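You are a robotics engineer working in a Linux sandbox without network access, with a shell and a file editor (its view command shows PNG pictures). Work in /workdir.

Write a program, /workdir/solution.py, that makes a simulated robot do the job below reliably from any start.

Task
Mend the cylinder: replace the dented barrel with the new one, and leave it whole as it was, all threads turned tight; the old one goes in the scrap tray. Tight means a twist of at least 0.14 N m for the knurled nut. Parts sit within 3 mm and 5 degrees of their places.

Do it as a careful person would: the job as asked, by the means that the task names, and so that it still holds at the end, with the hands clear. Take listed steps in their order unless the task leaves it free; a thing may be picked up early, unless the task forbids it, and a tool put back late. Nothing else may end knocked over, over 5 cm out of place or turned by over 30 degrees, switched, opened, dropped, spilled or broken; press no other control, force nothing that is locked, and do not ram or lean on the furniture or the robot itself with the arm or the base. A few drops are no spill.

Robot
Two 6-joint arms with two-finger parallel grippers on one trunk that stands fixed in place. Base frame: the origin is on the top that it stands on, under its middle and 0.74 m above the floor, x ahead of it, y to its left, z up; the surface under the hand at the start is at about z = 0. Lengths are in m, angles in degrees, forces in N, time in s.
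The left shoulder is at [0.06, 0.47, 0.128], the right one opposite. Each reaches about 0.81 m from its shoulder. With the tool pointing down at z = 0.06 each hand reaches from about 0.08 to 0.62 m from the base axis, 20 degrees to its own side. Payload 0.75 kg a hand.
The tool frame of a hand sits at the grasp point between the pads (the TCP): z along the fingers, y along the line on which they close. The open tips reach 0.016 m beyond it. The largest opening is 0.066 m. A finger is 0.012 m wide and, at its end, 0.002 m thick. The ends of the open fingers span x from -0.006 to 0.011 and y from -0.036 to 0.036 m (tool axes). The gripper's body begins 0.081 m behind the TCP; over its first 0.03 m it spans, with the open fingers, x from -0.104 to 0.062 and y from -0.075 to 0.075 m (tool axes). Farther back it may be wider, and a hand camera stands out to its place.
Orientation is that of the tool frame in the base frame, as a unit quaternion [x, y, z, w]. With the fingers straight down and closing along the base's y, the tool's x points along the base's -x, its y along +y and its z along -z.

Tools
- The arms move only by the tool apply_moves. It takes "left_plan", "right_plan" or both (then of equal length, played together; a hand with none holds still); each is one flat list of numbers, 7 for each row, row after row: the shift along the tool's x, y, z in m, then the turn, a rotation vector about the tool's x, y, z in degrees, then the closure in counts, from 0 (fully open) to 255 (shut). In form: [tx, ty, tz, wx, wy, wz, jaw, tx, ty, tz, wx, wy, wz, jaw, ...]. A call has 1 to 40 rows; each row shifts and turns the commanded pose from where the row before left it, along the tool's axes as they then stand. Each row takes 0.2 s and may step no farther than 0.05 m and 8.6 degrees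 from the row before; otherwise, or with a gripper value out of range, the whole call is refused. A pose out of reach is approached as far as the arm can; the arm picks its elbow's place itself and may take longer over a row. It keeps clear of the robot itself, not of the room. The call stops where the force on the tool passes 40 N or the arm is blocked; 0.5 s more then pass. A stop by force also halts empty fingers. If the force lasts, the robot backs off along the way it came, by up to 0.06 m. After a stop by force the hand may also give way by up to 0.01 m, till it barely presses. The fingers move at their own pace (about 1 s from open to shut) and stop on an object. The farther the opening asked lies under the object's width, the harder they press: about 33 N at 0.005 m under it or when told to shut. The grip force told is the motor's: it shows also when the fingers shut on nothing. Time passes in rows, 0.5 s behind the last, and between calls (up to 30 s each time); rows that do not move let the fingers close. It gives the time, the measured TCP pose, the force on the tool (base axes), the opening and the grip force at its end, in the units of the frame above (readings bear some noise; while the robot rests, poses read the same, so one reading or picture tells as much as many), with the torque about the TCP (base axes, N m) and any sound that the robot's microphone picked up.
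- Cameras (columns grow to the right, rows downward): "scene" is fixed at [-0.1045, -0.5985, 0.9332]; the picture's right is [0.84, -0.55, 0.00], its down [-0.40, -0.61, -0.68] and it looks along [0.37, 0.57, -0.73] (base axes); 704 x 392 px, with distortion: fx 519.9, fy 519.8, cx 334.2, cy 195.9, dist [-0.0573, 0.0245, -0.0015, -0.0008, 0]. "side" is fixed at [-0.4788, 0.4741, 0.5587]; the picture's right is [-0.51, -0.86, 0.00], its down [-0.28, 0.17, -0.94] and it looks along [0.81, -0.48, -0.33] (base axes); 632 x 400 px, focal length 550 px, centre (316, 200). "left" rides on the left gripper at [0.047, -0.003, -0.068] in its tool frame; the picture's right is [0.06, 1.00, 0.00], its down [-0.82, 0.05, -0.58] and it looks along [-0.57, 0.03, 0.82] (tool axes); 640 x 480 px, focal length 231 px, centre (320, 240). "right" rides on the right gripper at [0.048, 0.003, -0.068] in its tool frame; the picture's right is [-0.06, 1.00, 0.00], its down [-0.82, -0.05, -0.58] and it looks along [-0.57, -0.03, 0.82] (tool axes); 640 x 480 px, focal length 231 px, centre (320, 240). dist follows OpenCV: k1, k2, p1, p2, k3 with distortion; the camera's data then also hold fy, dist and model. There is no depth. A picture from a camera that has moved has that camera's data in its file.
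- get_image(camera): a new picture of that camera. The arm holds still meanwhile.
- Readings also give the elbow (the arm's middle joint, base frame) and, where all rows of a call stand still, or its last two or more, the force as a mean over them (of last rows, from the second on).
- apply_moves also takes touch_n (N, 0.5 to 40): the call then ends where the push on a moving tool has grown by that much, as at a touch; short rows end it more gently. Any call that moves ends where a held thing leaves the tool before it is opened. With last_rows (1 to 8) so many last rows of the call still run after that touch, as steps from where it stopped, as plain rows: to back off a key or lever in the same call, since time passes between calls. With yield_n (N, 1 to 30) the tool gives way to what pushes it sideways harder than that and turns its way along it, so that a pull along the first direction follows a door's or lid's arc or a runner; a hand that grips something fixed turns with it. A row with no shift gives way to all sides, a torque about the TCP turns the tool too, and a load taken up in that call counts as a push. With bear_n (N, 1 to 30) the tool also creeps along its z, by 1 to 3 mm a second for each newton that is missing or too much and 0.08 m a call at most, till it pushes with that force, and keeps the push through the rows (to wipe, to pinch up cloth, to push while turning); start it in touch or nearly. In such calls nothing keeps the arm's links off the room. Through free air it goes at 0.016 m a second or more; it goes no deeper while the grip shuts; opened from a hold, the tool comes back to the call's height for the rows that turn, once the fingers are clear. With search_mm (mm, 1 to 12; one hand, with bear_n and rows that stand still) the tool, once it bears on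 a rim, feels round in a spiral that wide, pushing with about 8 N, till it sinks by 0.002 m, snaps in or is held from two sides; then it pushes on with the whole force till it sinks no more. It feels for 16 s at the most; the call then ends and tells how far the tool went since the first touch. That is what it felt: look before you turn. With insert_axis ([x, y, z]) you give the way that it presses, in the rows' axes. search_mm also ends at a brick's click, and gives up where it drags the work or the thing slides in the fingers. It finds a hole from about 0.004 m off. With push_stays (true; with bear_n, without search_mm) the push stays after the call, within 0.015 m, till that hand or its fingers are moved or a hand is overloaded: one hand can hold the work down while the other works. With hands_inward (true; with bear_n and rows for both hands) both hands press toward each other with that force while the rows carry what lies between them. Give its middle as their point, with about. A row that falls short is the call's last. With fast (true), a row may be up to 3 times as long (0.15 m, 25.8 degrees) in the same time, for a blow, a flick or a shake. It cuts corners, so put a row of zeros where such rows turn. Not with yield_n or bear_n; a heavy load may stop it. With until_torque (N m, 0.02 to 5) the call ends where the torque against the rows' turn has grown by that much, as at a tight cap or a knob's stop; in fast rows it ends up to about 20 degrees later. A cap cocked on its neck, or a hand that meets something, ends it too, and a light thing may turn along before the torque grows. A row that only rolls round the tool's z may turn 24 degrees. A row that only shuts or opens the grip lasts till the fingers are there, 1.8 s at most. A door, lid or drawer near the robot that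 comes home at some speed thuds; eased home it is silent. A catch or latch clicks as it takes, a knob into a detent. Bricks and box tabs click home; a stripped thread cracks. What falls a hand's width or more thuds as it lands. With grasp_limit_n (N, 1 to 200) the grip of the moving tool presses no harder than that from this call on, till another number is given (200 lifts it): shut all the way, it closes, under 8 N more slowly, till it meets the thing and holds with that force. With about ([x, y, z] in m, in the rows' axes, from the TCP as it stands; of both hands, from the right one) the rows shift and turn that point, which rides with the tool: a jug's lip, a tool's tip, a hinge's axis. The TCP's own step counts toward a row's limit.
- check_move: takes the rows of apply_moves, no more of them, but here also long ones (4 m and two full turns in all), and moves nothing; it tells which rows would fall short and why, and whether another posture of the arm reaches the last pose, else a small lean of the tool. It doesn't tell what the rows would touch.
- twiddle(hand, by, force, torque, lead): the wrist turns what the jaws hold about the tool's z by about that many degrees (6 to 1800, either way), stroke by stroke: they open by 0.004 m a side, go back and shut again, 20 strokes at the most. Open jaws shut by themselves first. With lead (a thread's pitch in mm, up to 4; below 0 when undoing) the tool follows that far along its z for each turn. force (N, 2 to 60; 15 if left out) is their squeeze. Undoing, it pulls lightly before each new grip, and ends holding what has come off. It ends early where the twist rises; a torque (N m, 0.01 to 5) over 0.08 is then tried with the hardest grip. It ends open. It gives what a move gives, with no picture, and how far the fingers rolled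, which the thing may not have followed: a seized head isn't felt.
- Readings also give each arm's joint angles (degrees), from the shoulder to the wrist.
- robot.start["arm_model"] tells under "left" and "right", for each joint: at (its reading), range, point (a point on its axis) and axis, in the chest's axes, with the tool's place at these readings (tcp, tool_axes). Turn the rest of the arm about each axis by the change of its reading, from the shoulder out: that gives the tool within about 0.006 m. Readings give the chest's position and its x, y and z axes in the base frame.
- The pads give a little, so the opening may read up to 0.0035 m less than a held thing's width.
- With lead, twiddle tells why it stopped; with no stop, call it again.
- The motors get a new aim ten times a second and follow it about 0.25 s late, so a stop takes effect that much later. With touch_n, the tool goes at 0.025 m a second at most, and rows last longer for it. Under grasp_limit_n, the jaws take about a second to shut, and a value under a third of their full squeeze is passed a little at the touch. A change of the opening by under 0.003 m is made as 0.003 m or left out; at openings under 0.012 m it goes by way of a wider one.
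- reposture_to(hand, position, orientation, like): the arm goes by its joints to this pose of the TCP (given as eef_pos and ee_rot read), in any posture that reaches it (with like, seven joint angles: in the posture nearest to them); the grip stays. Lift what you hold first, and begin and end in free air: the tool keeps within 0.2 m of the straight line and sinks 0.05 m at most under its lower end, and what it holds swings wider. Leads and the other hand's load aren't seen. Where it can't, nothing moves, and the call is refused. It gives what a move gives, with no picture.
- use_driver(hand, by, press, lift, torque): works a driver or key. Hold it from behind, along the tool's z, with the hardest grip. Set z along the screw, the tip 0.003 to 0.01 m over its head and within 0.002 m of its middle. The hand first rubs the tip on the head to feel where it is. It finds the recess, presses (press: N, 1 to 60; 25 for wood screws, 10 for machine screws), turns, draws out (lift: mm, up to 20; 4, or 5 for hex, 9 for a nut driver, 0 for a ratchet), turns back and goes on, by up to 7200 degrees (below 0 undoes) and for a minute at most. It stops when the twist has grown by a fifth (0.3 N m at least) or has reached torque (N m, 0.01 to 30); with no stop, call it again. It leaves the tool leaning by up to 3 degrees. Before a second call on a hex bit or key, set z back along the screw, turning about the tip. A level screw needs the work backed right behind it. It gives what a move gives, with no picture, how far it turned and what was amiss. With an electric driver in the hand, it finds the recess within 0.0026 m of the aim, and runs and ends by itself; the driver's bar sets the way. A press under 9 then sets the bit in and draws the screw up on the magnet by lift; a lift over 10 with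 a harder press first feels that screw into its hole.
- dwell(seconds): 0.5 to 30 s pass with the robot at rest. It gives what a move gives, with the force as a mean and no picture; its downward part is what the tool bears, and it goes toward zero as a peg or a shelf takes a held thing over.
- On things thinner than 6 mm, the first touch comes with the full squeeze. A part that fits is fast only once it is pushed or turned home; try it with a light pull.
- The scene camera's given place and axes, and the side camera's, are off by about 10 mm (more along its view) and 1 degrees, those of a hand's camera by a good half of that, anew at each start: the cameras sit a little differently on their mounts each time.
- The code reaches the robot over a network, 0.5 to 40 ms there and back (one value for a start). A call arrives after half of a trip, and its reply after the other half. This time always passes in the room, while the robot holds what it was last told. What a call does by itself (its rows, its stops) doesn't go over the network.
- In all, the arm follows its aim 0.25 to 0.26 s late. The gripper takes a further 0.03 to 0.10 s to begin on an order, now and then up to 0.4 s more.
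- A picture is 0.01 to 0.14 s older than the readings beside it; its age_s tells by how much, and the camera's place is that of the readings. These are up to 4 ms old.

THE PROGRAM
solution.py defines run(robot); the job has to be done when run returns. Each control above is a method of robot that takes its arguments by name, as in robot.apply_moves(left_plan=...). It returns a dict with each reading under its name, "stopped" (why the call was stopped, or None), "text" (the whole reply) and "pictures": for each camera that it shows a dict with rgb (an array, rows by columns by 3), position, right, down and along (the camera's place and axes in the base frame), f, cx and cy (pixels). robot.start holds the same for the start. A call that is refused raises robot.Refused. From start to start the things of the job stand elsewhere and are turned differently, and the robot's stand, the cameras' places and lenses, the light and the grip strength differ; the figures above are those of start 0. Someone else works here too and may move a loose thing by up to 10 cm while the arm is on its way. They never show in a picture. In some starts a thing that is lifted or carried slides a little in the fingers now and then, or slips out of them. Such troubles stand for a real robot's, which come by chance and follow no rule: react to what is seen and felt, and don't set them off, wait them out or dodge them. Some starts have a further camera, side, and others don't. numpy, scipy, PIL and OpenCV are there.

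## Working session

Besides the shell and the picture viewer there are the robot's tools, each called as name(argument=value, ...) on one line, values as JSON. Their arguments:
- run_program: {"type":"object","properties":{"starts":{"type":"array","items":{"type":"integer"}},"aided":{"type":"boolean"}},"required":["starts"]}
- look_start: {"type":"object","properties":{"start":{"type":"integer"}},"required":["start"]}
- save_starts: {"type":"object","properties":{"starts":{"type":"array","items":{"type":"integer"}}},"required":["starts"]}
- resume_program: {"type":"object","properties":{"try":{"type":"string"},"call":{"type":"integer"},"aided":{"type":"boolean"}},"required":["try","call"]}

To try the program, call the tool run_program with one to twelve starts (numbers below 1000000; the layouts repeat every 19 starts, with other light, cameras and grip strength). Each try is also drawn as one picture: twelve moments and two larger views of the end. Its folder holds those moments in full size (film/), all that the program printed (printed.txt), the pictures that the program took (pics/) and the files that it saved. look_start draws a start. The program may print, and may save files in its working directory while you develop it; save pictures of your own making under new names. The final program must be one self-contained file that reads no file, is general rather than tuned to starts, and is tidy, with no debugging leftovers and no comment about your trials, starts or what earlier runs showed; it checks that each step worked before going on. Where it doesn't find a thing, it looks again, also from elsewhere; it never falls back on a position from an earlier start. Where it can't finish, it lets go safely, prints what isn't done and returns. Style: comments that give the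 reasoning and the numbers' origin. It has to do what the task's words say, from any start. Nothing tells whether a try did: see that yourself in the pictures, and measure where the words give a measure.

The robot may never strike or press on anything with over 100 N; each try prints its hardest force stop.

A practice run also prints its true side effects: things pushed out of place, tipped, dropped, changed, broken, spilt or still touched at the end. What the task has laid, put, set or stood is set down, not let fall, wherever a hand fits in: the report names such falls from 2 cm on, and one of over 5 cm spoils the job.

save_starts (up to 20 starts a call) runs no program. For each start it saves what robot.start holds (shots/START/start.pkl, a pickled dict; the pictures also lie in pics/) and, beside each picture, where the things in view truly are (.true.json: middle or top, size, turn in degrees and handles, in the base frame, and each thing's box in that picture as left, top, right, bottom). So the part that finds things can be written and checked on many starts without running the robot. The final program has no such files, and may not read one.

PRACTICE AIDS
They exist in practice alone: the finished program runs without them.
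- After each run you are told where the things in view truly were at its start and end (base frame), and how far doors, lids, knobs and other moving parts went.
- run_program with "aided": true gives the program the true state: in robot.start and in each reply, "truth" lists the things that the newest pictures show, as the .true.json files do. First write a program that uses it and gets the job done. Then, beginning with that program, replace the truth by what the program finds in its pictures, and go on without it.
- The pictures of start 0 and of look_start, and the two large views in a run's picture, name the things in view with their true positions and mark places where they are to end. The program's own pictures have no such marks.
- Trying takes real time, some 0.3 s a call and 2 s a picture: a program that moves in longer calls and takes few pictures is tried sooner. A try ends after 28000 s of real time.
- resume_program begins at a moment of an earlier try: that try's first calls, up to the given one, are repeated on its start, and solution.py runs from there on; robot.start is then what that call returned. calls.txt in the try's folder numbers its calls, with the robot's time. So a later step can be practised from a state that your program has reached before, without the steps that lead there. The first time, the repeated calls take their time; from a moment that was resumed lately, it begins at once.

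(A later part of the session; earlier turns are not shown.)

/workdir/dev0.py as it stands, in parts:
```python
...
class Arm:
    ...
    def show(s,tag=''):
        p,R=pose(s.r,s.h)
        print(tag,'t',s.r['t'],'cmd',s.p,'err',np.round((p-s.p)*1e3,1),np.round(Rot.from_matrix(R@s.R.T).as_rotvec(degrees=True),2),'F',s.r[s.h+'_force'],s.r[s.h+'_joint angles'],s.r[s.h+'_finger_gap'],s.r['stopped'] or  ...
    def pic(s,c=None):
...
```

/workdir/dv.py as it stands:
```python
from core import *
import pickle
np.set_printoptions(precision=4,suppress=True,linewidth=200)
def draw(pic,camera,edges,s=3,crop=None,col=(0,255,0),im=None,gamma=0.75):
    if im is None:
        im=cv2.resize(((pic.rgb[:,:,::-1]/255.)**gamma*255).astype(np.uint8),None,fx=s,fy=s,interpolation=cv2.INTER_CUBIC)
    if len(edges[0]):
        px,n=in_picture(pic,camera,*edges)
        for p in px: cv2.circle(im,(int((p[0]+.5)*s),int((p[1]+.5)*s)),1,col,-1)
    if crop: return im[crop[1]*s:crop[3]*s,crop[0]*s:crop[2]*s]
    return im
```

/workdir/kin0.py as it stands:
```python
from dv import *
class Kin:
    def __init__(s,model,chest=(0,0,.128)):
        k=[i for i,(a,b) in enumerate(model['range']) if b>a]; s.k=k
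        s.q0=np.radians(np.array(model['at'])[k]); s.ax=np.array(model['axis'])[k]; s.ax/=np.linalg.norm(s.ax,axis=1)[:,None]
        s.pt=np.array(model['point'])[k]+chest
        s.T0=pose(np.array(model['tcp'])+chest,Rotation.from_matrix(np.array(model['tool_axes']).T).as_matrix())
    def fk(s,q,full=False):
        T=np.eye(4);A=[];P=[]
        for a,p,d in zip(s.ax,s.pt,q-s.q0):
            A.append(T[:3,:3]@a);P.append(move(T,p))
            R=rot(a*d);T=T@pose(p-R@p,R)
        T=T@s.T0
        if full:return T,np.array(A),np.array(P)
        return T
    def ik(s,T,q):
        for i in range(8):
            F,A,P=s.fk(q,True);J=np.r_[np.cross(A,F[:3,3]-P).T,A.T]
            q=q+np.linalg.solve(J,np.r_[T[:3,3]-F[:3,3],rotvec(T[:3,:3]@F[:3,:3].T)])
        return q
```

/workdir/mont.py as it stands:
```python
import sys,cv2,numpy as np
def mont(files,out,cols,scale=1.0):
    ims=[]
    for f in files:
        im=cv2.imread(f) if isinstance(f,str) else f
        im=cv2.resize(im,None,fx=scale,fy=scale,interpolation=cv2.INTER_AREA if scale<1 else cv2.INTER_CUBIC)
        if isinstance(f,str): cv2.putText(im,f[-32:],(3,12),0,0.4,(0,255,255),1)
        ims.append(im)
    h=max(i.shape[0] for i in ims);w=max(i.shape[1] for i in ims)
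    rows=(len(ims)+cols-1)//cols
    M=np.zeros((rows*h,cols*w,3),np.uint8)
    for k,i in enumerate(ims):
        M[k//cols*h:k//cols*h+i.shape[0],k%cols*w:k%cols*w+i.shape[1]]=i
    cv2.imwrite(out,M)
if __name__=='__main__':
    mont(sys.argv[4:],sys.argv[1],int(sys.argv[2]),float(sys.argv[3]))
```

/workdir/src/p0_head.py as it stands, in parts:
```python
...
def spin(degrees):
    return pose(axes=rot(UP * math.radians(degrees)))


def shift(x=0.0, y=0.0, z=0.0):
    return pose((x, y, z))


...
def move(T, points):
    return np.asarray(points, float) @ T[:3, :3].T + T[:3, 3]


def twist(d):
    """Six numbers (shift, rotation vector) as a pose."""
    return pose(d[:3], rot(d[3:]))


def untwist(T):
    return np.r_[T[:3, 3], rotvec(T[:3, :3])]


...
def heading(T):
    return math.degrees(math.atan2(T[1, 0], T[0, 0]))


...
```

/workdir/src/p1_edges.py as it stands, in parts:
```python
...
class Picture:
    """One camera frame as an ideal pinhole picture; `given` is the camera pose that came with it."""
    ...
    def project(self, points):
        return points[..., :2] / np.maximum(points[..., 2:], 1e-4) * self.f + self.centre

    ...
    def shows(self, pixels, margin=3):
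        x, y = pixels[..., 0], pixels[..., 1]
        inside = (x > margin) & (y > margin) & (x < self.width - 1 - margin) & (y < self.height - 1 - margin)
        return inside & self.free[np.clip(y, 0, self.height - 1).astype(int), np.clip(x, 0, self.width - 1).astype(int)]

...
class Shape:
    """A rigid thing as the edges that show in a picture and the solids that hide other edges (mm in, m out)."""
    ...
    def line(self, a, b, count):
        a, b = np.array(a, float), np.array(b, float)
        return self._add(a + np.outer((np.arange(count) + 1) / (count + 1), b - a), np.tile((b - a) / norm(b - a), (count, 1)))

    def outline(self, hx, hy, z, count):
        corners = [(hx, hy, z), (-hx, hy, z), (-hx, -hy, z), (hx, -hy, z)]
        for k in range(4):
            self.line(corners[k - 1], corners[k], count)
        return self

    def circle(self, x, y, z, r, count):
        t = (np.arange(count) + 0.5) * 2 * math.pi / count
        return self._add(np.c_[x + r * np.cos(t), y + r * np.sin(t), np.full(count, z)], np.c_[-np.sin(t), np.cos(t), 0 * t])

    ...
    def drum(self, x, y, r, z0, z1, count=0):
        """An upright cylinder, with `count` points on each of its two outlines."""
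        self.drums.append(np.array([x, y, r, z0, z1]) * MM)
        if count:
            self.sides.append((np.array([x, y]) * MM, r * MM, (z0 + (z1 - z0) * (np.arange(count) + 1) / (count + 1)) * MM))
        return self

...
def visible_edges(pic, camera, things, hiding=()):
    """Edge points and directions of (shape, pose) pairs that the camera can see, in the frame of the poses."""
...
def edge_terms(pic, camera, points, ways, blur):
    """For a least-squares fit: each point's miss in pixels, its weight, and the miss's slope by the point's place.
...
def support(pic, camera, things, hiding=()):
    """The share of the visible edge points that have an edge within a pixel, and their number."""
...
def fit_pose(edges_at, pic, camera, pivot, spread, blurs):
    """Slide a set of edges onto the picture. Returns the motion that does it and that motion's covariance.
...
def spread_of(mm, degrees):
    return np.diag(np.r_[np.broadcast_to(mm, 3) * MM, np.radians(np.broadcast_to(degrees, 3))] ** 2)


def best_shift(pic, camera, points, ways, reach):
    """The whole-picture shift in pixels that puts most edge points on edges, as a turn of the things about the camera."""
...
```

run_program(starts=[0,1,2,4,8,17,13,23], aided=true)

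```text
start 0: the program ran to its end; ended at 62 s after 59 calls; force stops 0; side effects: none; picture: runs/005_start0/film.png
truly, at the start (base frame, m): new barrel middle [0.325, 0.144, 0.035], turned -49.0 degrees; end cover middle [0.235, 0.075, 0.149], turned -90.0 degrees; knurled nut middle [0.212, 0.098, 0.17], turned -90.0 degrees; knurled nut middle [0.258, 0.098, 0.17], turned -90.0 degrees; knurled nut middle [0.212, 0.052, 0.17], turned -90.0 degrees; knurled nut middle [0.258, 0.052, 0.17], turned -90.0 degrees; dented barrel middle [0.235, 0.075, 0.105], turned -90.0 degrees; scrap tray top [0.319, -0.163, 0.004], turned -79.0 degrees; leaflet middle [0.512, 0.198, 0.133], turned -83.0 degrees; blue parts tray middle [0.255, 0.395, 0.008], turned -90.0 degrees; scrap tray middle [0.319, -0.163, 0.018], turned -79.0 degrees
truly, at the end (base frame, m): new barrel middle [0.325, 0.144, 0.035], turned -49.0 degrees; end cover middle [0.235, 0.075, 0.149], turned -90.0 degrees; knurled nut middle [0.212, 0.098, 0.17], turned -90.0 degrees; knurled nut middle [0.258, 0.098, 0.17], turned -90.0 degrees; knurled nut middle [0.212, 0.052, 0.17], turned -90.0 degrees; knurled nut middle [0.258, 0.052, 0.17], turned -90.0 degrees; dented barrel middle [0.235, 0.075, 0.105], turned -90.0 degrees; scrap tray top [0.319, -0.163, 0.004], turned -79.0 degrees; blue parts tray middle [0.255, 0.395, 0.008], turned -90.0 degrees; leaflet middle [0.512, 0.198, 0.133], turned -83.0 degrees; scrap tray middle [0.319, -0.163, 0.018], turned -79.0 degrees

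start 1: the program ran to its end; ended at 62 s after 59 calls; force stops 0; side effects: none; picture: runs/005_start1/film.png
truly, at the start (base frame, m): new barrel middle [0.35, 0.018, 0.035], turned 38.0 degrees; end cover middle [0.235, 0.125, 0.149], turned -90.0 degrees; knurled nut middle [0.212, 0.148, 0.17], turned -90.0 degrees; knurled nut middle [0.258, 0.148, 0.17], turned -90.0 degrees; knurled nut middle [0.212, 0.102, 0.17], turned -90.0 degrees; knurled nut middle [0.258, 0.102, 0.17], turned -90.0 degrees; dented barrel middle [0.235, 0.125, 0.105], turned -90.0 degrees; scrap tray top [0.182, -0.144, 0.004], turned -91.0 degrees; leaflet middle [0.578, 0.113, 0.133], turned -74.0 degrees; blue parts tray middle [0.255, 0.445, 0.008], turned -90.0 degrees
truly, at the end (base frame, m): new barrel middle [0.35, 0.018, 0.035], turned 38.0 degrees; end cover middle [0.235, 0.125, 0.149], turned -90.0 degrees; knurled nut middle [0.212, 0.148, 0.17], turned -90.0 degrees; knurled nut middle [0.258, 0.148, 0.17], turned -90.0 degrees; knurled nut middle [0.212, 0.102, 0.17], turned -90.0 degrees; knurled nut middle [0.258, 0.102, 0.17], turned -90.0 degrees; dented barrel middle [0.235, 0.125, 0.105], turned -90.0 degrees; scrap tray top [0.182, -0.144, 0.004], turned -91.0 degrees; blue parts tray middle [0.255, 0.445, 0.008], turned -90.0 degrees; leaflet middle [0.578, 0.113, 0.133], turned -74.0 degrees

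start 2: the program ran to its end; ended at 64 s after 59 calls; force stops 0; side effects: none; picture: runs/005_start2/film.png
truly, at the start (base frame, m): new barrel middle [0.234, 0.165, 0.035], turned 92.0 degrees; end cover middle [0.235, 0.025, 0.149], turned -90.0 degrees; knurled nut middle [0.212, 0.048, 0.17], turned -90.0 degrees; knurled nut middle [0.258, 0.048, 0.17], turned -90.0 degrees; knurled nut middle [0.212, 0.002, 0.17], turned -90.0 degrees; knurled nut middle [0.258, 0.002, 0.17], turned -90.0 degrees; dented barrel middle [0.235, 0.025, 0.105], turned -90.0 degrees; scrap tray top [0.236, -0.212, 0.004], turned -100.0 degrees; scrap tray middle [0.236, -0.212, 0.018], turned -100.0 degrees; leaflet middle [0.577, 0.093, 0.133], turned -74.0 degrees; blue parts tray middle [0.255, 0.345, 0.008], turned -90.0 degrees
truly, at the end (base frame, m): new barrel middle [0.234, 0.165, 0.035], turned 92.0 degrees; end cover middle [0.235, 0.025, 0.149], turned -90.0 degrees; knurled nut middle [0.212, 0.048, 0.17], turned -90.0 degrees; knurled nut middle [0.258, 0.048, 0.17], turned -90.0 degrees; knurled nut middle [0.212, 0.002, 0.17], turned -90.0 degrees; knurled nut middle [0.258, 0.002, 0.17], turned -90.0 degrees; dented barrel middle [0.235, 0.025, 0.105], turned -90.0 degrees; scrap tray top [0.236, -0.212, 0.004], turned -100.0 degrees; blue parts tray middle [0.255, 0.345, 0.008], turned -90.0 degrees; leaflet middle [0.577, 0.093, 0.133], turned -74.0 degrees; scrap tray middle [0.236, -0.212, 0.018], turned -100.0 degrees

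start 4: the program ran to its end; ended at 65 s after 59 calls; force stops 0; side effects: none; picture: runs/005_start4/film.png
truly, at the start (base frame, m): new barrel middle [0.29, 0.124, 0.035], turned -133.0 degrees; end cover middle [0.185, -0.025, 0.149], turned -90.0 degrees; knurled nut middle [0.162, -0.002, 0.17], turned -90.0 degrees; knurled nut middle [0.208, -0.002, 0.17], turned -90.0 degrees; knurled nut middle [0.162, -0.048, 0.17], turned -90.0 degrees; knurled nut middle [0.208, -0.048, 0.17], turned -90.0 degrees; dented barrel middle [0.185, -0.025, 0.105], turned -90.0 degrees; scrap tray top [0.089, -0.203, 0.004], turned -96.0 degrees; leaflet middle [0.484, -0.139, 0.133], turned -88.0 degrees; scrap tray middle [0.089, -0.203, 0.018], turned -96.0 degrees; blue parts tray middle [0.205, 0.295, 0.008], turned -90.0 degrees
truly, at the end (base frame, m): new barrel middle [0.29, 0.124, 0.035], turned -133.0 degrees; end cover middle [0.185, -0.025, 0.149], turned -90.0 degrees; knurled nut middle [0.162, -0.002, 0.17], turned -90.0 degrees; knurled nut middle [0.208, -0.002, 0.17], turned -90.0 degrees; knurled nut middle [0.162, -0.048, 0.17], turned -90.0 degrees; knurled nut middle [0.208, -0.048, 0.17], turned -90.0 degrees; dented barrel middle [0.185, -0.025, 0.105], turned -90.0 degrees; scrap tray top [0.089, -0.203, 0.004], turned -96.0 degrees; leaflet middle [0.484, -0.139, 0.133], turned -88.0 degrees; scrap tray middle [0.089, -0.203, 0.018], turned -96.0 degrees; blue parts tray middle [0.205, 0.295, 0.008], turned -90.0 degrees

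start 8: the program ran to its end; ended at 62 s after 59 calls; force stops 0; side effects: none; picture: runs/005_start8/film.png
truly, at the start (base frame, m): new barrel middle [0.176, 0.126, 0.035], turned 127.0 degrees; end cover middle [0.185, -0.025, 0.149], turned -90.0 degrees; knurled nut middle [0.162, -0.002, 0.17], turned -90.0 degrees; knurled nut middle [0.208, -0.002, 0.17], turned -90.0 degrees; knurled nut middle [0.162, -0.048, 0.17], turned -90.0 degrees; knurled nut middle [0.208, -0.048, 0.17], turned -90.0 degrees; dented barrel middle [0.185, -0.025, 0.105], turned -90.0 degrees; scrap tray top [0.23, -0.218, 0.004], turned -111.0 degrees; leaflet middle [0.479, -0.15, 0.133], turned -88.0 degrees; scrap tray middle [0.23, -0.218, 0.018], turned -111.0 degrees; blue parts tray middle [0.205, 0.295, 0.008], turned -90.0 degrees
truly, at the end (base frame, m): new barrel middle [0.176, 0.126, 0.035], turned 127.0 degrees; end cover middle [0.185, -0.025, 0.149], turned -90.0 degrees; knurled nut middle [0.162, -0.002, 0.17], turned -90.0 degrees; knurled nut middle [0.208, -0.002, 0.17], turned -90.0 degrees; knurled nut middle [0.162, -0.048, 0.17], turned -90.0 degrees; knurled nut middle [0.208, -0.048, 0.17], turned -90.0 degrees; dented barrel middle [0.185, -0.025, 0.105], turned -90.0 degrees; scrap tray top [0.23, -0.218, 0.004], turned -111.0 degrees; scrap tray middle [0.23, -0.218, 0.018], turned -111.0 degrees; leaflet middle [0.479, -0.15, 0.133], turned -88.0 degrees; blue parts tray middle [0.205, 0.295, 0.008], turned -90.0 degrees

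start 17: the program ran to its end; ended at 62 s after 59 calls; force stops 0; side effects: none; picture: runs/005_start17/film.png
truly, at the start (base frame, m): new barrel middle [0.222, 0.113, 0.035], turned 136.0 degrees; end cover middle [0.185, -0.025, 0.149], turned -90.0 degrees; knurled nut middle [0.162, -0.002, 0.17], turned -90.0 degrees; knurled nut middle [0.208, -0.002, 0.17], turned -90.0 degrees; knurled nut middle [0.162, -0.048, 0.17], turned -90.0 degrees; knurled nut middle [0.208, -0.048, 0.17], turned -90.0 degrees; dented barrel middle [0.185, -0.025, 0.105], turned -90.0 degrees; scrap tray top [0.185, -0.199, 0.004], turned -102.0 degrees; scrap tray middle [0.185, -0.199, 0.018], turned -102.0 degrees; leaflet middle [0.464, 0.043, 0.133], turned -108.0 degrees; blue parts tray middle [0.205, 0.295, 0.008], turned -90.0 degrees
truly, at the end (base frame, m): new barrel middle [0.222, 0.113, 0.035], turned 136.0 degrees; end cover middle [0.185, -0.025, 0.149], turned -90.0 degrees; knurled nut middle [0.162, -0.002, 0.17], turned -90.0 degrees; knurled nut middle [0.208, -0.002, 0.17], turned -90.0 degrees; knurled nut middle [0.162, -0.048, 0.17], turned -90.0 degrees; knurled nut middle [0.208, -0.048, 0.17], turned -90.0 degrees; dented barrel middle [0.185, -0.025, 0.105], turned -90.0 degrees; scrap tray top [0.185, -0.199, 0.004], turned -102.0 degrees; scrap tray middle [0.185, -0.199, 0.018], turned -102.0 degrees; leaflet middle [0.464, 0.043, 0.133], turned -108.0 degrees; blue parts tray middle [0.205, 0.295, 0.008], turned -90.0 degrees

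start 13: the program ran to its end; ended at 63 s after 59 calls; force stops 0; side effects: none; picture: runs/005_start13/film.png
truly, at the start (base frame, m): new barrel middle [0.089, 0.168, 0.035], turned 77.0 degrees; end cover middle [0.235, 0.075, 0.149], turned -90.0 degrees; knurled nut middle [0.212, 0.098, 0.17], turned -90.0 degrees; knurled nut middle [0.258, 0.098, 0.17], turned -90.0 degrees; knurled nut middle [0.212, 0.052, 0.17], turned -90.0 degrees; knurled nut middle [0.258, 0.052, 0.17], turned -90.0 degrees; dented barrel middle [0.235, 0.075, 0.105], turned -90.0 degrees; scrap tray top [0.136, -0.129, 0.004], turned -90.0 degrees; leaflet middle [0.516, 0.134, 0.133], turned -89.0 degrees; blue parts tray middle [0.255, 0.395, 0.008], turned -90.0 degrees
truly, at the end (base frame, m): new barrel middle [0.089, 0.168, 0.035], turned 77.0 degrees; end cover middle [0.235, 0.075, 0.149], turned -90.0 degrees; knurled nut middle [0.212, 0.098, 0.17], turned -90.0 degrees; knurled nut middle [0.258, 0.098, 0.17], turned -90.0 degrees; knurled nut middle [0.212, 0.052, 0.17], turned -90.0 degrees; knurled nut middle [0.258, 0.052, 0.17], turned -90.0 degrees; dented barrel middle [0.235, 0.075, 0.105], turned -90.0 degrees; scrap tray top [0.136, -0.129, 0.004], turned -90.0 degrees; blue parts tray middle [0.255, 0.395, 0.008], turned -90.0 degrees; leaflet middle [0.516, 0.134, 0.133], turned -89.0 degrees

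start 23: the program ran to its end; ended at 63 s after 59 calls; force stops 0; side effects: none; picture: runs/005_start23/film.png
truly, at the start (base frame, m): new barrel middle [0.29, 0.124, 0.035], turned -133.0 degrees; end cover middle [0.185, -0.025, 0.149], turned -90.0 degrees; knurled nut middle [0.162, -0.002, 0.17], turned -90.0 degrees; knurled nut middle [0.208, -0.002, 0.17], turned -90.0 degrees; knurled nut middle [0.162, -0.048, 0.17], turned -90.0 degrees; knurled nut middle [0.208, -0.048, 0.17], turned -90.0 degrees; dented barrel middle [0.185, -0.025, 0.105], turned -90.0 degrees; scrap tray top [0.089, -0.203, 0.004], turned -96.0 degrees; leaflet middle [0.484, -0.139, 0.133], turned -88.0 degrees; scrap tray middle [0.089, -0.203, 0.018], turned -96.0 degrees; blue parts tray middle [0.205, 0.295, 0.008], turned -90.0 degrees
truly, at the end (base frame, m): new barrel middle [0.29, 0.124, 0.035], turned -133.0 degrees; end cover middle [0.185, -0.025, 0.149], turned -90.0 degrees; knurled nut middle [0.162, -0.002, 0.17], turned -90.0 degrees; knurled nut middle [0.208, -0.002, 0.17], turned -90.0 degrees; knurled nut middle [0.162, -0.048, 0.17], turned -90.0 degrees; knurled nut middle [0.208, -0.048, 0.17], turned -90.0 degrees; dented barrel middle [0.185, -0.025, 0.105], turned -90.0 degrees; scrap tray top [0.089, -0.203, 0.004], turned -96.0 degrees; leaflet middle [0.484, -0.139, 0.133], turned -88.0 degrees; scrap tray middle [0.089, -0.203, 0.018], turned -96.0 degrees; blue parts tray middle [0.205, 0.295, 0.008], turned -90.0 degrees
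```

```bash
cd /workdir
cat > cal1.py <<'E'
from kin0 import *
import glob,sys
from scipy.optimize import least_squares
def model():
    s=Shape()
    s.outline(49.8,74.8,7,22).outline(50,75,.5,22).box(50,75,0,7.5)
    s.outline(39.7,43,45.4,12).box(40,43,8,45.6)
    s.outline(30,30,46,10).box(30,30,46,70)
    s.outline(29.9,29.9,140,14).outline(29.9,29.9,160,14).box(30,30,140,160)
    s.drum(0,0,26.8,70,140).circle(0,0,80.8,27,30).circle(0,0,98.4,27,30)
    s.circle(0,0,162,7.9,16).circle(0,0,162,4.4,12)
    for a in(-1,1):
        for b in(-1,1):
            s.circle(a*34,b*61,12.7,6.5,12)
            s.drum(a*23,b*23,2.6,70,140,10)
            s.circle(a*23,b*23,180,10.83,24).circle(a*23,b*23,180,3.15,10).circle(a*23,b*23,168,10.83,24).drum(a*23,b*23,10.83,168,180,3).drum(a*23,b*23,6.45,160,168,2)
    return s
m=model();rng=np.random.default_rng(0)
def acquire(pic,cam,C,n,sp,reach):
    th=lambda M:visible_edges(pic,cam,[(m,M@C)]);best=(0,None,None)
    for i in range(n):
        M0=cam@twist(rng.normal(0,1,6)*np.sqrt(np.diag(sp))*(i>0))@inv(cam)
        e=th(M0)
        if len(e[0])<30:continue
        M0=best_shift(pic,cam,*e,reach)@M0
        M,cov=fit_pose(lambda M:th(M@M0),pic,cam,cam,spread_of(10,3),[4,3,3,2,2,1.5,1.5,1,1,.8,.8])
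        sc=support(pic,cam,[(m,M@M0@C)])[0]
        if sc>best[0]:best=(sc,inv(M@M0)@cam,cov)
        if sc>.78:break
    return best
if __name__=='__main__':
  out={}
  for d in sorted(glob.glob('runs/005_*')):
    h,c,cy,S,L,mv=pickle.load(open(d+'/log.pkl','rb'));C=shift(*c)@spin(cy)
    K=Kin(S['arm_model'][h]);X0=inv(K.T0)@Picture(S['pictures'][h]).given
    x=np.zeros(11);D=[]
    def res(x):
        r=[untwist(inv(K.fk(q+np.r_[x[:5],0])@X0@twist(x[5:11]))@c)*[1e3,1e3,1e3,200,200,200] for q,c,_,_ in D]
        return np.r_[np.ravel(r),x*np.r_[[20]*5,[150]*3,[20]*3]]
    sc=[]
    for i,l in enumerate(L[:23]):
        pic=Picture(l['pic']);pic.free=~ndimage.binary_dilation(ndimage.binary_opening(pic.image.max(2)<55,iterations=6),iterations=3)
        q=K.ik(pic.given@inv(X0),np.radians(np.array(l['r'][h+'_joint angles'])[K.k]))
        cam=K.fk(q+np.r_[x[:5],0])@X0@twist(x[5:11])
        s,cam,cov=acquire(pic,cam,C,40 if i<2 else 10,spread_of(6,2.5) if i<2 else spread_of(2,.5),35 if i<1 else 12)
        sc.append(s)
        if s>.7:
            D.append((q,cam,cov,i));x=least_squares(res,x).x
    print(d,h,(np.array(sc)*100).astype(int));print('   off',np.degrees(x[:5]).round(2),(x[5:8]*1e3).round(1),np.degrees(x[8:]).round(2))
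    out[d]=(K,X0,D,x)
  pickle.dump(out,open('cal1.pkl','wb'))
E
time python3 cal1.py
```

```text
runs/005_start0 left [91 89 91 90 93 90 90 91 89 91 91 90 86 89 86 87 83 86 86 88 86 85 87]
   off [-0.12 -1.27  1.71  2.56 -2.87] [-2.8 -0.2 -3.6] [ 0.33 -1.92  2.14]
runs/005_start1 left [90 88 88 90 88 88 88 88 86 91 92 87 81 89 83 91 89 90 89 86 90 85 91]
   off [ 1.58  1.03  0.72 -4.93 -0.28] [ 7.4  4.6 -5.9] [ 0.26 -1.07  1.28]
runs/005_start13 left [88 82 84 83 88 79 87 82 79 88 90 87 82 89 78 86 83 84 83 79 81 80 86]
   off [ 1.41 -0.48  2.46 -0.64 -4.11] [-0.2  9.1  0.3] [ 0.18  2.4  -4.34]
runs/005_start17 right [89 85 86 88 91 84 89 89 86 87 92 95 92 87 83 86 83 85 81 59 59 70 85]
   off [-0.1   0.12 -0.73  0.45  1.04] [ 4.6 -0.7  6. ] [-0.32 -0.09 -0.51]
runs/005_start2 left [90 87 80 81 83 77 86 91 80 90 88 90 82 90 83 83 85 84 77 66 54 67 80]
   off [-0.65  0.05 -0.07  0.57  0.96] [0.7 1.8 3. ] [ 0.85 -1.06  1.95]
runs/005_start23 right [92 91 90 93 93 94 92 92 91 92 89 96 96 91 93 95 93 96 90 81 76 82 93]
   off [-0.23 -0.15  1.48 -0.4  -0.92] [ 7.5  3.5 -2.9] [ 0.97 -1.88  2.22]
runs/005_start4 right [88 88 87 89 90 87 88 85 84 87 84 94 94 86 87 89 88 91 83 80 76 82 87]
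   off [-0.31  0.06 -0.25 -0.5   0.58] [ 1.5  4.4 -9.3] [ 0.39 -0.88  2.43]
runs/005_start8 right [92 93 93 95 96 92 92 90 91 90 88 94 95 90 94 93 94 93 87 80 74 92 94]
   off [ 0.61 -0.65  2.35  1.77 -3.55] [  6.    3.1 -14. ] [-0.67 -1.64  2.89]
real	0m26.135s
user	0m29.451s
sys	0m0.156s
```

```bash
cd /workdir; cat > cal2.py <<'E'
from kin0 import *
from scipy.optimize import least_squares
out=pickle.load(open('cal1.pkl','rb'))
def torques(K,q):
    F,A,P=K.fk(q,True);g=np.array([0,0,-9.81])
    pts=[((P[1]+P[2])/2,.8,2),((P[2]+P[4])/2,.85,3),(move(F,[0,0,-.12]),.9,6)]
    t=np.zeros(6)
    for p,mm,n in pts:
        t[:n]+=(np.cross(p-P[:n],mm*g)*A[:n]).sum(1)
    return t
def true(K,X0,q,x,t):
    return shift(*x[15:18])@K.fk(q+np.r_[x[:5],0]+np.r_[0,x[11:15],0]*t)@X0@twist(x[5:11])
if __name__=='__main__':
 res_out={}
 for d,(K,X0,D,x) in out.items():
  T=[torques(K,q) for q,*_ in D]
  for use in (0,1,2):
    def rr(x): return np.array([untwist(inv(c)@true(K,X0,q,x,t)) for (q,c,cov,i),t in zip(D,T)])
    W=[np.linalg.cholesky(np.linalg.inv(cov+spread_of(.1,.03))).T for q,c,cov,i in D]
    def res(x): return np.r_[np.ravel([w@r for w,r in zip(W,rr(x))]),x*np.r_[[20]*5,[150]*3,[20]*3,[50 if use else 1e6]*4,[300 if use>1 else 1e7]*3]]
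    y=least_squares(res,np.r_[x,np.zeros(7)],loss='soft_l1',x_scale='jac').x;r=rr(y)
    if use: print(d[9:],'off',np.degrees(y[:5]).round(2),(y[5:8]*1e3).round(1),np.degrees(y[8:11]).round(2),'comp deg/Nm',np.degrees(y[11:15]).round(2),(y[15:]*1e3).round(1),'med',(np.median(abs(r),0)*[1e3,1e3,1e3,57,57,57]).round(2))
    else: print('   nocomp med',(np.median(abs(r),0)*[1e3,1e3,1e3,57,57,57]).round(2))
  res_out[d]=y
 print(np.array(T)[::3].round(2));print((r*[1e3,1e3,1e3,57,57,57]).round(2))
 pickle.dump(res_out,open('cal2.pkl','wb'))
E
time python3 cal2.py
```

```text
   nocomp med [0.37 0.32 0.63 0.07 0.05 0.06]
start0 off [-0.21 -2.37  2.87  2.84 -2.56] [-2.7 -2.6  0.6] [ 0.21 -1.89  2.27] comp deg/Nm [ 0.13 -0.35  0.37  0.29] [-0.  0. -0.] med [0.42 0.39 0.23 0.1  0.1  0.06]
start0 off [-0.93 -0.31  0.67  2.87 -2.44] [-2.2  1.7 -5.5] [ 0.24 -2.22  2.85] comp deg/Nm [-0.01 -0.13  0.4   0.14] [-7.5  2.7 -5.8] med [0.26 0.15 0.26 0.05 0.04 0.04]
   nocomp med [0.31 0.37 0.29 0.07 0.08 0.04]
start1 off [ 1.49  1.49 -2.13 -4.78  1.33] [ 7.4 -1.1  0.3] [ 0.01 -1.26  1.56] comp deg/Nm [-0.05  0.29 -0.9  -0.04] [ 0. -0. -0.] med [0.38 0.32 0.21 0.09 0.09 0.04]
start1 off [ 1.77  0.1  -0.96 -4.77  1.51] [ 7.4  1.6 -3.8] [-0.02 -1.13  1.31] comp deg/Nm [ 0.04  0.19  0.   -0.59] [ 4.2 -3.3 -6.8] med [0.19 0.28 0.28 0.08 0.05 0.04]
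   nocomp med [0.57 0.24 0.7  0.14 0.15 0.13]
start13 off [ 1.29 -1.3   2.29 -0.37 -3.02] [0.4 4.3 6.9] [-0.03  2.25 -4.11] comp deg/Nm [ 0.11 -0.23 -0.06 -0.29] [-0. -0. -0.] med [0.66 0.26 0.26 0.1  0.08 0.08]
start13 off [ 0.22  0.23 -0.44 -0.34 -2.26] [1.1 3.5 8.1] [-0.01  1.72 -3.27] comp deg/Nm [ 0.    0.04  0.06 -0.29] [-8.9  0.2 -0.9] med [0.13 0.14 0.17 0.06 0.06 0.02]
   nocomp med [0.2  0.1  0.17 0.04 0.06 0.03]
start17 off [-0.11  0.05 -0.86  0.46  0.96] [ 4.6 -0.4  5.7] [-0.32 -0.08 -0.51] comp deg/Nm [ 0.01  0.06 -0.21  0.5 ] [-0. -0. -0.] med [0.18 0.09 0.19 0.04 0.06 0.02]
start17 off [-0.12  0.13 -0.92  0.46  0.93] [4.6 0.1 4.9] [-0.32 -0.07 -0.53] comp deg/Nm [ 0.    0.07 -0.29  0.35] [-0.2 -0.2 -0.7] med [0.18 0.09 0.2  0.04 0.05 0.02]
   nocomp med [0.14 0.14 0.14 0.03 0.05 0.05]
start2 off [-0.65  0.29 -1.33  0.57  1.42] [0.3 0.7 4.6] [ 0.85 -1.02  1.91] comp deg/Nm [-0.02  0.18  0.13 -2.92] [0. 0. 0.] med [0.18 0.17 0.1  0.04 0.04 0.05]
start2 off [-0.15 -0.31 -1.92  0.61  1.27] [-0.1  0.3  5.1] [ 0.84 -0.79  1.55] comp deg/Nm [ 0.03  0.46 -0.33 -0.46] [4.3 0.6 0.6] med [0.09 0.09 0.1  0.04 0.04 0.02]
   nocomp med [0.73 0.33 0.42 0.07 0.14 0.08]
start23 off [-0.31  0.59  0.28 -0.35  0.38] [ 7.7 -1.4  2.7] [ 0.8  -1.8   2.11] comp deg/Nm [-0.08 -0.1   0.6  -0.05] [ 0. -0.  0.] med [0.41 0.22 0.18 0.05 0.07 0.06]
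start23 off [ 0.06 -0.1   1.07 -0.35  0.2 ] [ 7.9 -0.6  1.6] [ 0.8  -1.94  2.39] comp deg/Nm [-0.03 -0.16  0.51  0.53] [ 3.3  0.6 -1.3] med [0.27 0.3  0.18 0.06 0.04 0.03]
   nocomp med [0.52 0.38 0.56 0.09 0.1  0.08]
start4 off [-0.32  0.49  0.19 -0.45  0.5 ] [ 1.8  4.2 -9.3] [ 0.31 -0.99  2.42] comp deg/Nm [-0.07 -0.09  0.93 -0.1 ] [ 0. -0.  0.] med [0.32 0.23 0.12 0.07 0.11 0.07]
start4 off [ 0.08 -0.15  1.19 -0.44  0.25] [ 2.   4.6 -9.8] [ 0.29 -1.15  2.72] comp deg/Nm [-0.03 -0.19  0.61  0.44] [ 3.5  0.4 -0.2] med [0.29 0.26 0.17 0.04 0.09 0.04]
   nocomp med [1.35 0.31 0.72 0.11 0.35 0.26]
start8 off [ 0.53 -1.25  1.39  1.79 -2.45] [ 5.  -1.3 -8.8] [-0.66 -1.34  2.73] comp deg/Nm [ 0.11 -0.11 -0.24 -0.73] [-0.  0.  0.] med [0.66 0.32 0.29 0.1  0.11 0.11]
start8 off [-0.61  0.55 -1.3   1.8  -1.66] [ 4.2 -4.  -5. ] [-0.63 -0.85  1.88] comp deg/Nm [-0.01  0.12 -0.23 -0.43] [-9.8 -1.   3.1] med [0.22 0.14 0.15 0.02 0.03 0.03]
[[ 0.    7.35  3.8   0.   -0.   -0.  ]
 [ 0.    7.35  3.8   0.01 -0.    0.  ]
 [ 0.    7.36  3.8   0.01  0.   -0.  ]
 [ 0.    7.38  3.8   0.    0.   -0.  ]
 [ 0.    6.91  3.86  0.   -0.02  0.  ]
 [ 0.    6.35  3.83  0.    0.    0.  ]
 [ 0.    2.47  3.89  0.   -0.    0.  ]
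 [ 0.    3.79  3.68  0.    0.01 -0.  ]]
[[ 0.    0.07 -0.01 -0.01  0.   -0.  ]
 [ 0.26 -0.2   0.02 -0.03 -0.01  0.03]
 [-0.05 -0.09 -0.01  0.02 -0.01  0.04]
 [ 0.21  0.33  0.09  0.03 -0.04  0.03]
 [-0.08 -0.17 -0.37 -0.11  0.05 -0.01]
 [-0.25  0.12 -0.12 -0.01  0.02  0.03]
 [-0.16  0.01  0.01  0.    0.01  0.01]
 [ 0.04  0.12 -0.34  0.02 -0.01 -0.02]
 [ 0.3   0.19 -0.37  0.02 -0.08 -0.05]
 [ 0.19  0.02 -0.05  0.   -0.01 -0.01]
 [-0.14 -0.11 -0.4  -0.    0.03 -0.04]
 [-0.22 -0.12  0.17 -0.01  0.03 -0.01]
 [ 0.15 -0.04  0.12  0.06 -0.01 -0.05]
 [ 0.1   0.05  0.25  0.06 -0.03 -0.01]
 [-0.59 -0.16  0.26  0.    0.03  0.07]
 [-0.42 -0.52  0.56 -0.04  0.14  0.01]
 [-0.1   0.14  0.15 -0.12  0.02  0.09]
 [-0.63  0.16 -0.    0.    0.08  0.01]
 [-2.57  0.21  0.4   0.12  0.32 -0.25]
 [-8.55  2.67  2.64  0.14  1.3  -0.87]
 [-7.18 -2.68  8.25 -1.07  1.41 -0.42]
 [ 0.76  0.21 -0.05 -0.04 -0.13  0.06]
 [-0.33 -0.08 -0.04  0.02  0.01  0.03]]
real	0m15.884s
user	0m16.045s
sys	0m0.036s
```

```bash
cd /workdir
cat > cal3.py <<'E'
from kin0 import *
from scipy.optimize import least_squares
from mont import mont
out=pickle.load(open('cal1.pkl','rb'));Y=pickle.load(open('cal2.pkl','rb'))
d='runs/005_start0';K,X0,D,_=out[d];X=X0@twist(Y[d][5:11])
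def ray(X,u):
    u=np.array(u)/1.5; return X[:3,3],X[:3,:3]@np.r_[(u-[320,240])/231,1]
def ony(X,u,y):
    c,w=ray(X,u);return (c+w*(y-c[1])/w[1])*1e3
def r(p):
    Z=shift(z=p[1]*MM)@spin(p[0])@X
    a,b=ony(Z,(382,328),-.033),ony(Z,(617,346),.033);return [a[0]-b[0],a[2]+b[2]-32,a[2]-b[2]]
p=least_squares(r,[0,0]).x;print(p,r(p));Z=shift(z=p[1]*MM)@spin(p[0])@X
print(Z[:3,3]*1e3)
for u in [(378,299),(382,328),(245,700),(374,297),(70,383)]:print(ony(Z,u,-.033))
for u in [(628,315),(617,346),(750,695),(634,314),(960,425)]:print(ony(Z,u,.033))
def plane(a,b,dy):
    c,u=ray(Z,a);c,v=ray(Z,b);n=np.cross(u,v);return n,n@(c+[0,dy,0])
n1,d1=plane((374,297),(70,383),.033);n2,d2=plane((505,305),(310,405),0)
for z in(.016,0,-.015,-.025): print(np.linalg.solve([n1,n2,[0,0,1]],[d1,d2,z])*1e3)
E
python3 cal3.py
```

```text
[-4.842   7.6403] [np.float64(0.05602509049137949), np.float64(-1.6484591469634324e-12), np.float64(0.733479282695086)]
[ 48.4291  -9.6522 -67.1413]
[  8.3327 -33.      15.1688]
[ -0.9374 -33.      16.3667]
[-10.3546 -33.     -56.4459]
[ 10.4035 -33.      11.8644]
[ 33.6065 -33.     -51.0254]
[ 8.766  33.     15.7558]
[-0.9934 33.     15.6333]
[-14.1097  33.     -54.0968]
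[10.5161 33.     12.9466]
[ 30.2707  33.     -45.8704]
[ 8.8028 -0.1969 16.    ]
[11.0418 -9.8345  0.    ]
[ 13.1409 -18.8698 -15.    ]
[ 14.5403 -24.8934 -25.    ]
```

```bash
cd /workdir; cat > cal4.py <<'E'
from kin0 import *
from mont import mont
out=pickle.load(open('cal1.pkl','rb'));Y=pickle.load(open('cal2.pkl','rb'))
p=dict(ax0=8.8,ay0=2.,ax1=13.1,ay1=19.,cx0=-1,cy0=0,cx1=-10.5,cy1=0.5,by=0,bz=0,by2=0)
def finger(p,gap):
    s=Shape();g=gap*500
    for k in(-1,1):
        f=lambda x,y,z:(x,k*(y+g),z)
        s.line(f(p['ax0'],p['ay0'],15),f(p['ax1'],p['ay1'],-15),24)
        s.line(f(p['cx0'],p['cy0'],15),f(p['cx1'],p['cy1'],-48),36)
        s.line(f(8,p['by'],16+p['bz']),f(-.3,p['by2'],16-p['bz']),8)
    return s
runs=[]
for d,(K,X0,D,_) in out.items():
    h,c,cy,S,L,mv=pickle.load(open(d+'/log.pkl','rb'))
    pics=[(Picture(l['pic']),l['r'][h+'_finger_gap']) for l in L[23:]+L[:1]+L[15:16]]
    runs.append([d,X0,X0@twist(Y[d][5:11]),pics,None])
def terms(pics,Z,p,blur,keys=()):
    R=[]
    for pic,gap in pics:
        s=finger(p,gap);v=pic.shows(pic.project(move(inv(Z),s.points)));P=s.points[v]
        miss,w,sl=edge_terms(pic,Z,P,s.ways[v],blur)
        Jp=np.stack([((finger({**p,k:p[k]+.1},gap).points[v]-P)*sl).sum(1)/.1 for k in keys],1) if keys else np.zeros((len(P),0))
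        R.append((miss,w,np.c_[sl,np.cross(P,sl)],Jp))
    return [np.concatenate(x) for x in zip(*R)]
for r in runs:
    d,X0,X,pics,_=r;best=(0,)
    a0=heading(X0)-heading(X)
    for a in np.arange(-3,3.1,1)+a0:
        for z in np.arange(-16,16.1,1):
            Z=shift(z=z*MM)@spin(a)@X;pic,gap=pics[0];s=finger(p,gap)
            miss,w,sl=edge_terms(pic,Z,s.points,s.ways,2)
            if w.sum()>best[0]:best=(w.sum(),Z)
    r[4]=best[1]
keys=list(p)
for blur in [4,4,3,3,3,2,2,2,1.5,1.5,1,1,1,.8,.8,.8]:
    H=np.eye(len(keys))*.02;b=np.zeros(len(keys));st=[]
    for r in runs:
        miss,w,J,Jp=terms(r[3],r[4],p,blur,keys);Jc=J[:,[2,5]]
        A=Jc.T@(Jc*w[:,None]);B=Jc.T@(Jp*w[:,None]);g=Jc.T@(w*miss);st.append((A,B,g))
        H+=Jp.T@(Jp*w[:,None])-B.T@np.linalg.solve(A,B);b+=Jp.T@(w*miss)-B.T@np.linalg.solve(A,g)
    dp=np.linalg.solve(H,b)
    for k,x in zip(keys,dp):p[k]+=x
    for r,(A,B,g) in zip(runs,st):
        e=np.linalg.solve(A,g-B@dp);r[4]=inv(twist([0,0,e[0],0,0,e[1]]))@r[4]
print({k:round(float(v),2) for k,v in p.items()})
for d,X0,X,pics,Z in runs:
    Z2=Z
    for blur in(1.5,1,1,.8,.8,.8):
        miss,w,J,_=terms(pics,Z2,p,blur);e=np.linalg.solve(J.T@(J*w[:,None]),J.T@(w*miss));Z2=inv(twist(e))@Z2
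    print(d[9:],'w %.2f rms %.2f'%(w.mean(),np.sqrt((w*miss**2).sum()/w.sum())),'fingers-only minus roll',(untwist(Z@inv(Z2))*[1e3,1e3,1e3,57,57,57]).round(2),'mount',(untwist(inv(X0)@Z2)*[1e3,1e3,1e3,57,57,57]).round(2))
    print('       per gap y miss',[round(float((lambda m,w,J,_:(w*m*np.sign(J[:,1])*np.sign(finger(p,g).points[:,1][pic.shows(pic.project(move(inv(Z2),finger(p,g).points)))])).sum()/w.sum())(*terms([(pic,g)],Z2,p,1.5))),2) for pic,g in pics],[g for _,g in pics])
d,X0,X,pics,Z=runs[3]
mont([draw(pic,Z,(finger(p,g).points,finger(p,g).ways),2,(80,170,560,480)) for pic,g in (pics[0],pics[3])],'v/a.png',2)
E
time python3 cal4.py
```

```text
{'ax0': 8.82, 'ay0': 1.47, 'ax1': 14.76, 'ay1': 14.77, 'cx0': -0.84, 'cy0': -0.23, 'cx1': -24.18, 'cy1': 6.22, 'by': 0.19, 'bz': 0.34, 'by2': -0.01}
start0 w 0.79 rms 0.19 fingers-only minus roll [ 0.19 -0.18 -0.45  0.06 -0.03 -0.13] mount [-5.7  -1.76  0.43  0.26  0.2  -0.5 ]
       per gap y miss [-0.01, -0.04, -0.0, -0.07, 0.01, -0.01, -0.01, -0.02] [0.0659, 0.05, 0.038, 0.0251, 0.0141, 0.0659, 0.0659, 0.0659]
start1 w 0.79 rms 0.25 fingers-only minus roll [-0.37  0.32  0.63  0.17 -0.15  0.57] mount [ 5.   -0.77 -1.35  0.12  0.29 -0.4 ]
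       per gap y miss [-0.12, 0.09, 0.05, 0.2, 0.25, 0.1, -0.11, -0.21] [0.0661, 0.0499, 0.038, 0.0249, 0.0139, 0.0655, 0.0661, 0.0661]
start13 w 0.49 rms 0.53 fingers-only minus roll [ 0.56  0.2  -1.13 -0.14 -0.04  0.7 ] mount [ 3.96  7.51  3.84  0.05 -0.87  0.19]
       per gap y miss [0.18, 0.1, 0.09, 0.18, -0.25, 0.07, 0.08, 0.16] [0.066, 0.05, 0.038, 0.0248, 0.014, 0.0656, 0.066, 0.066]
start17 w 0.51 rms 0.60 fingers-only minus roll [ 0.31 -0.02 -1.24  0.11 -0.07 -0.39] mount [ 4.28  5.37 -1.9  -0.25  0.16 -0.67]
       per gap y miss [0.08, -0.15, -0.18, -0.42, -0.43, 0.04, 0.13, -0.06] [0.0659, 0.05, 0.038, 0.0251, 0.0141, 0.0659, 0.0659, 0.0659]
start2 w 0.78 rms 0.22 fingers-only minus roll [-0.18 -0.28  0.3   0.04 -0.11 -0.33] mount [-1.28  2.17  2.45  0.95  0.33  0.01]
       per gap y miss [-0.03, 0.03, 0.11, 0.15, 0.19, -0.04, -0.07, -0.08] [0.066, 0.05, 0.038, 0.025, 0.014, 0.066, 0.066, 0.066]
start23 w 0.78 rms 0.24 fingers-only minus roll [ 0.07 -0.64 -0.12 -0.1  -0.11 -0.97] mount [ 6.12 -2.06  3.41  0.89 -0.29 -0.16]
       per gap y miss [-0.05, -0.04, 0.16, -0.0, 0.01, -0.15, -0.04, 0.01] [0.0659, 0.0499, 0.0378, 0.025, 0.014, 0.0659, 0.0659, 0.0659]
start4 w 0.77 rms 0.22 fingers-only minus roll [ 0.53 -0.14 -1.26 -0.19 -0.08 -0.2 ] mount [-0.21  4.16 -8.17  0.37  0.43  0.1 ]
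       per gap y miss [-0.01, -0.07, -0.11, 0.02, 0.18, -0.13, -0.0, 0.02] [0.0659, 0.05, 0.0381, 0.0251, 0.014, 0.0656, 0.0659, 0.0659]
start8 w 0.78 rms 0.19 fingers-only minus roll [-0.42 -0.28  0.87 -0.09 -0.16 -0.39] mount [ 2.5  -1.63 -8.98 -0.46  0.37 -0.02]
       per gap y miss [-0.05, -0.11, -0.06, 0.05, 0.1, -0.02, 0.03, -0.02] [0.066, 0.0501, 0.038, 0.025, 0.014, 0.0657, 0.066, 0.066]
real	0m3.900s
user	0m3.885s
sys	0m0.216s
```

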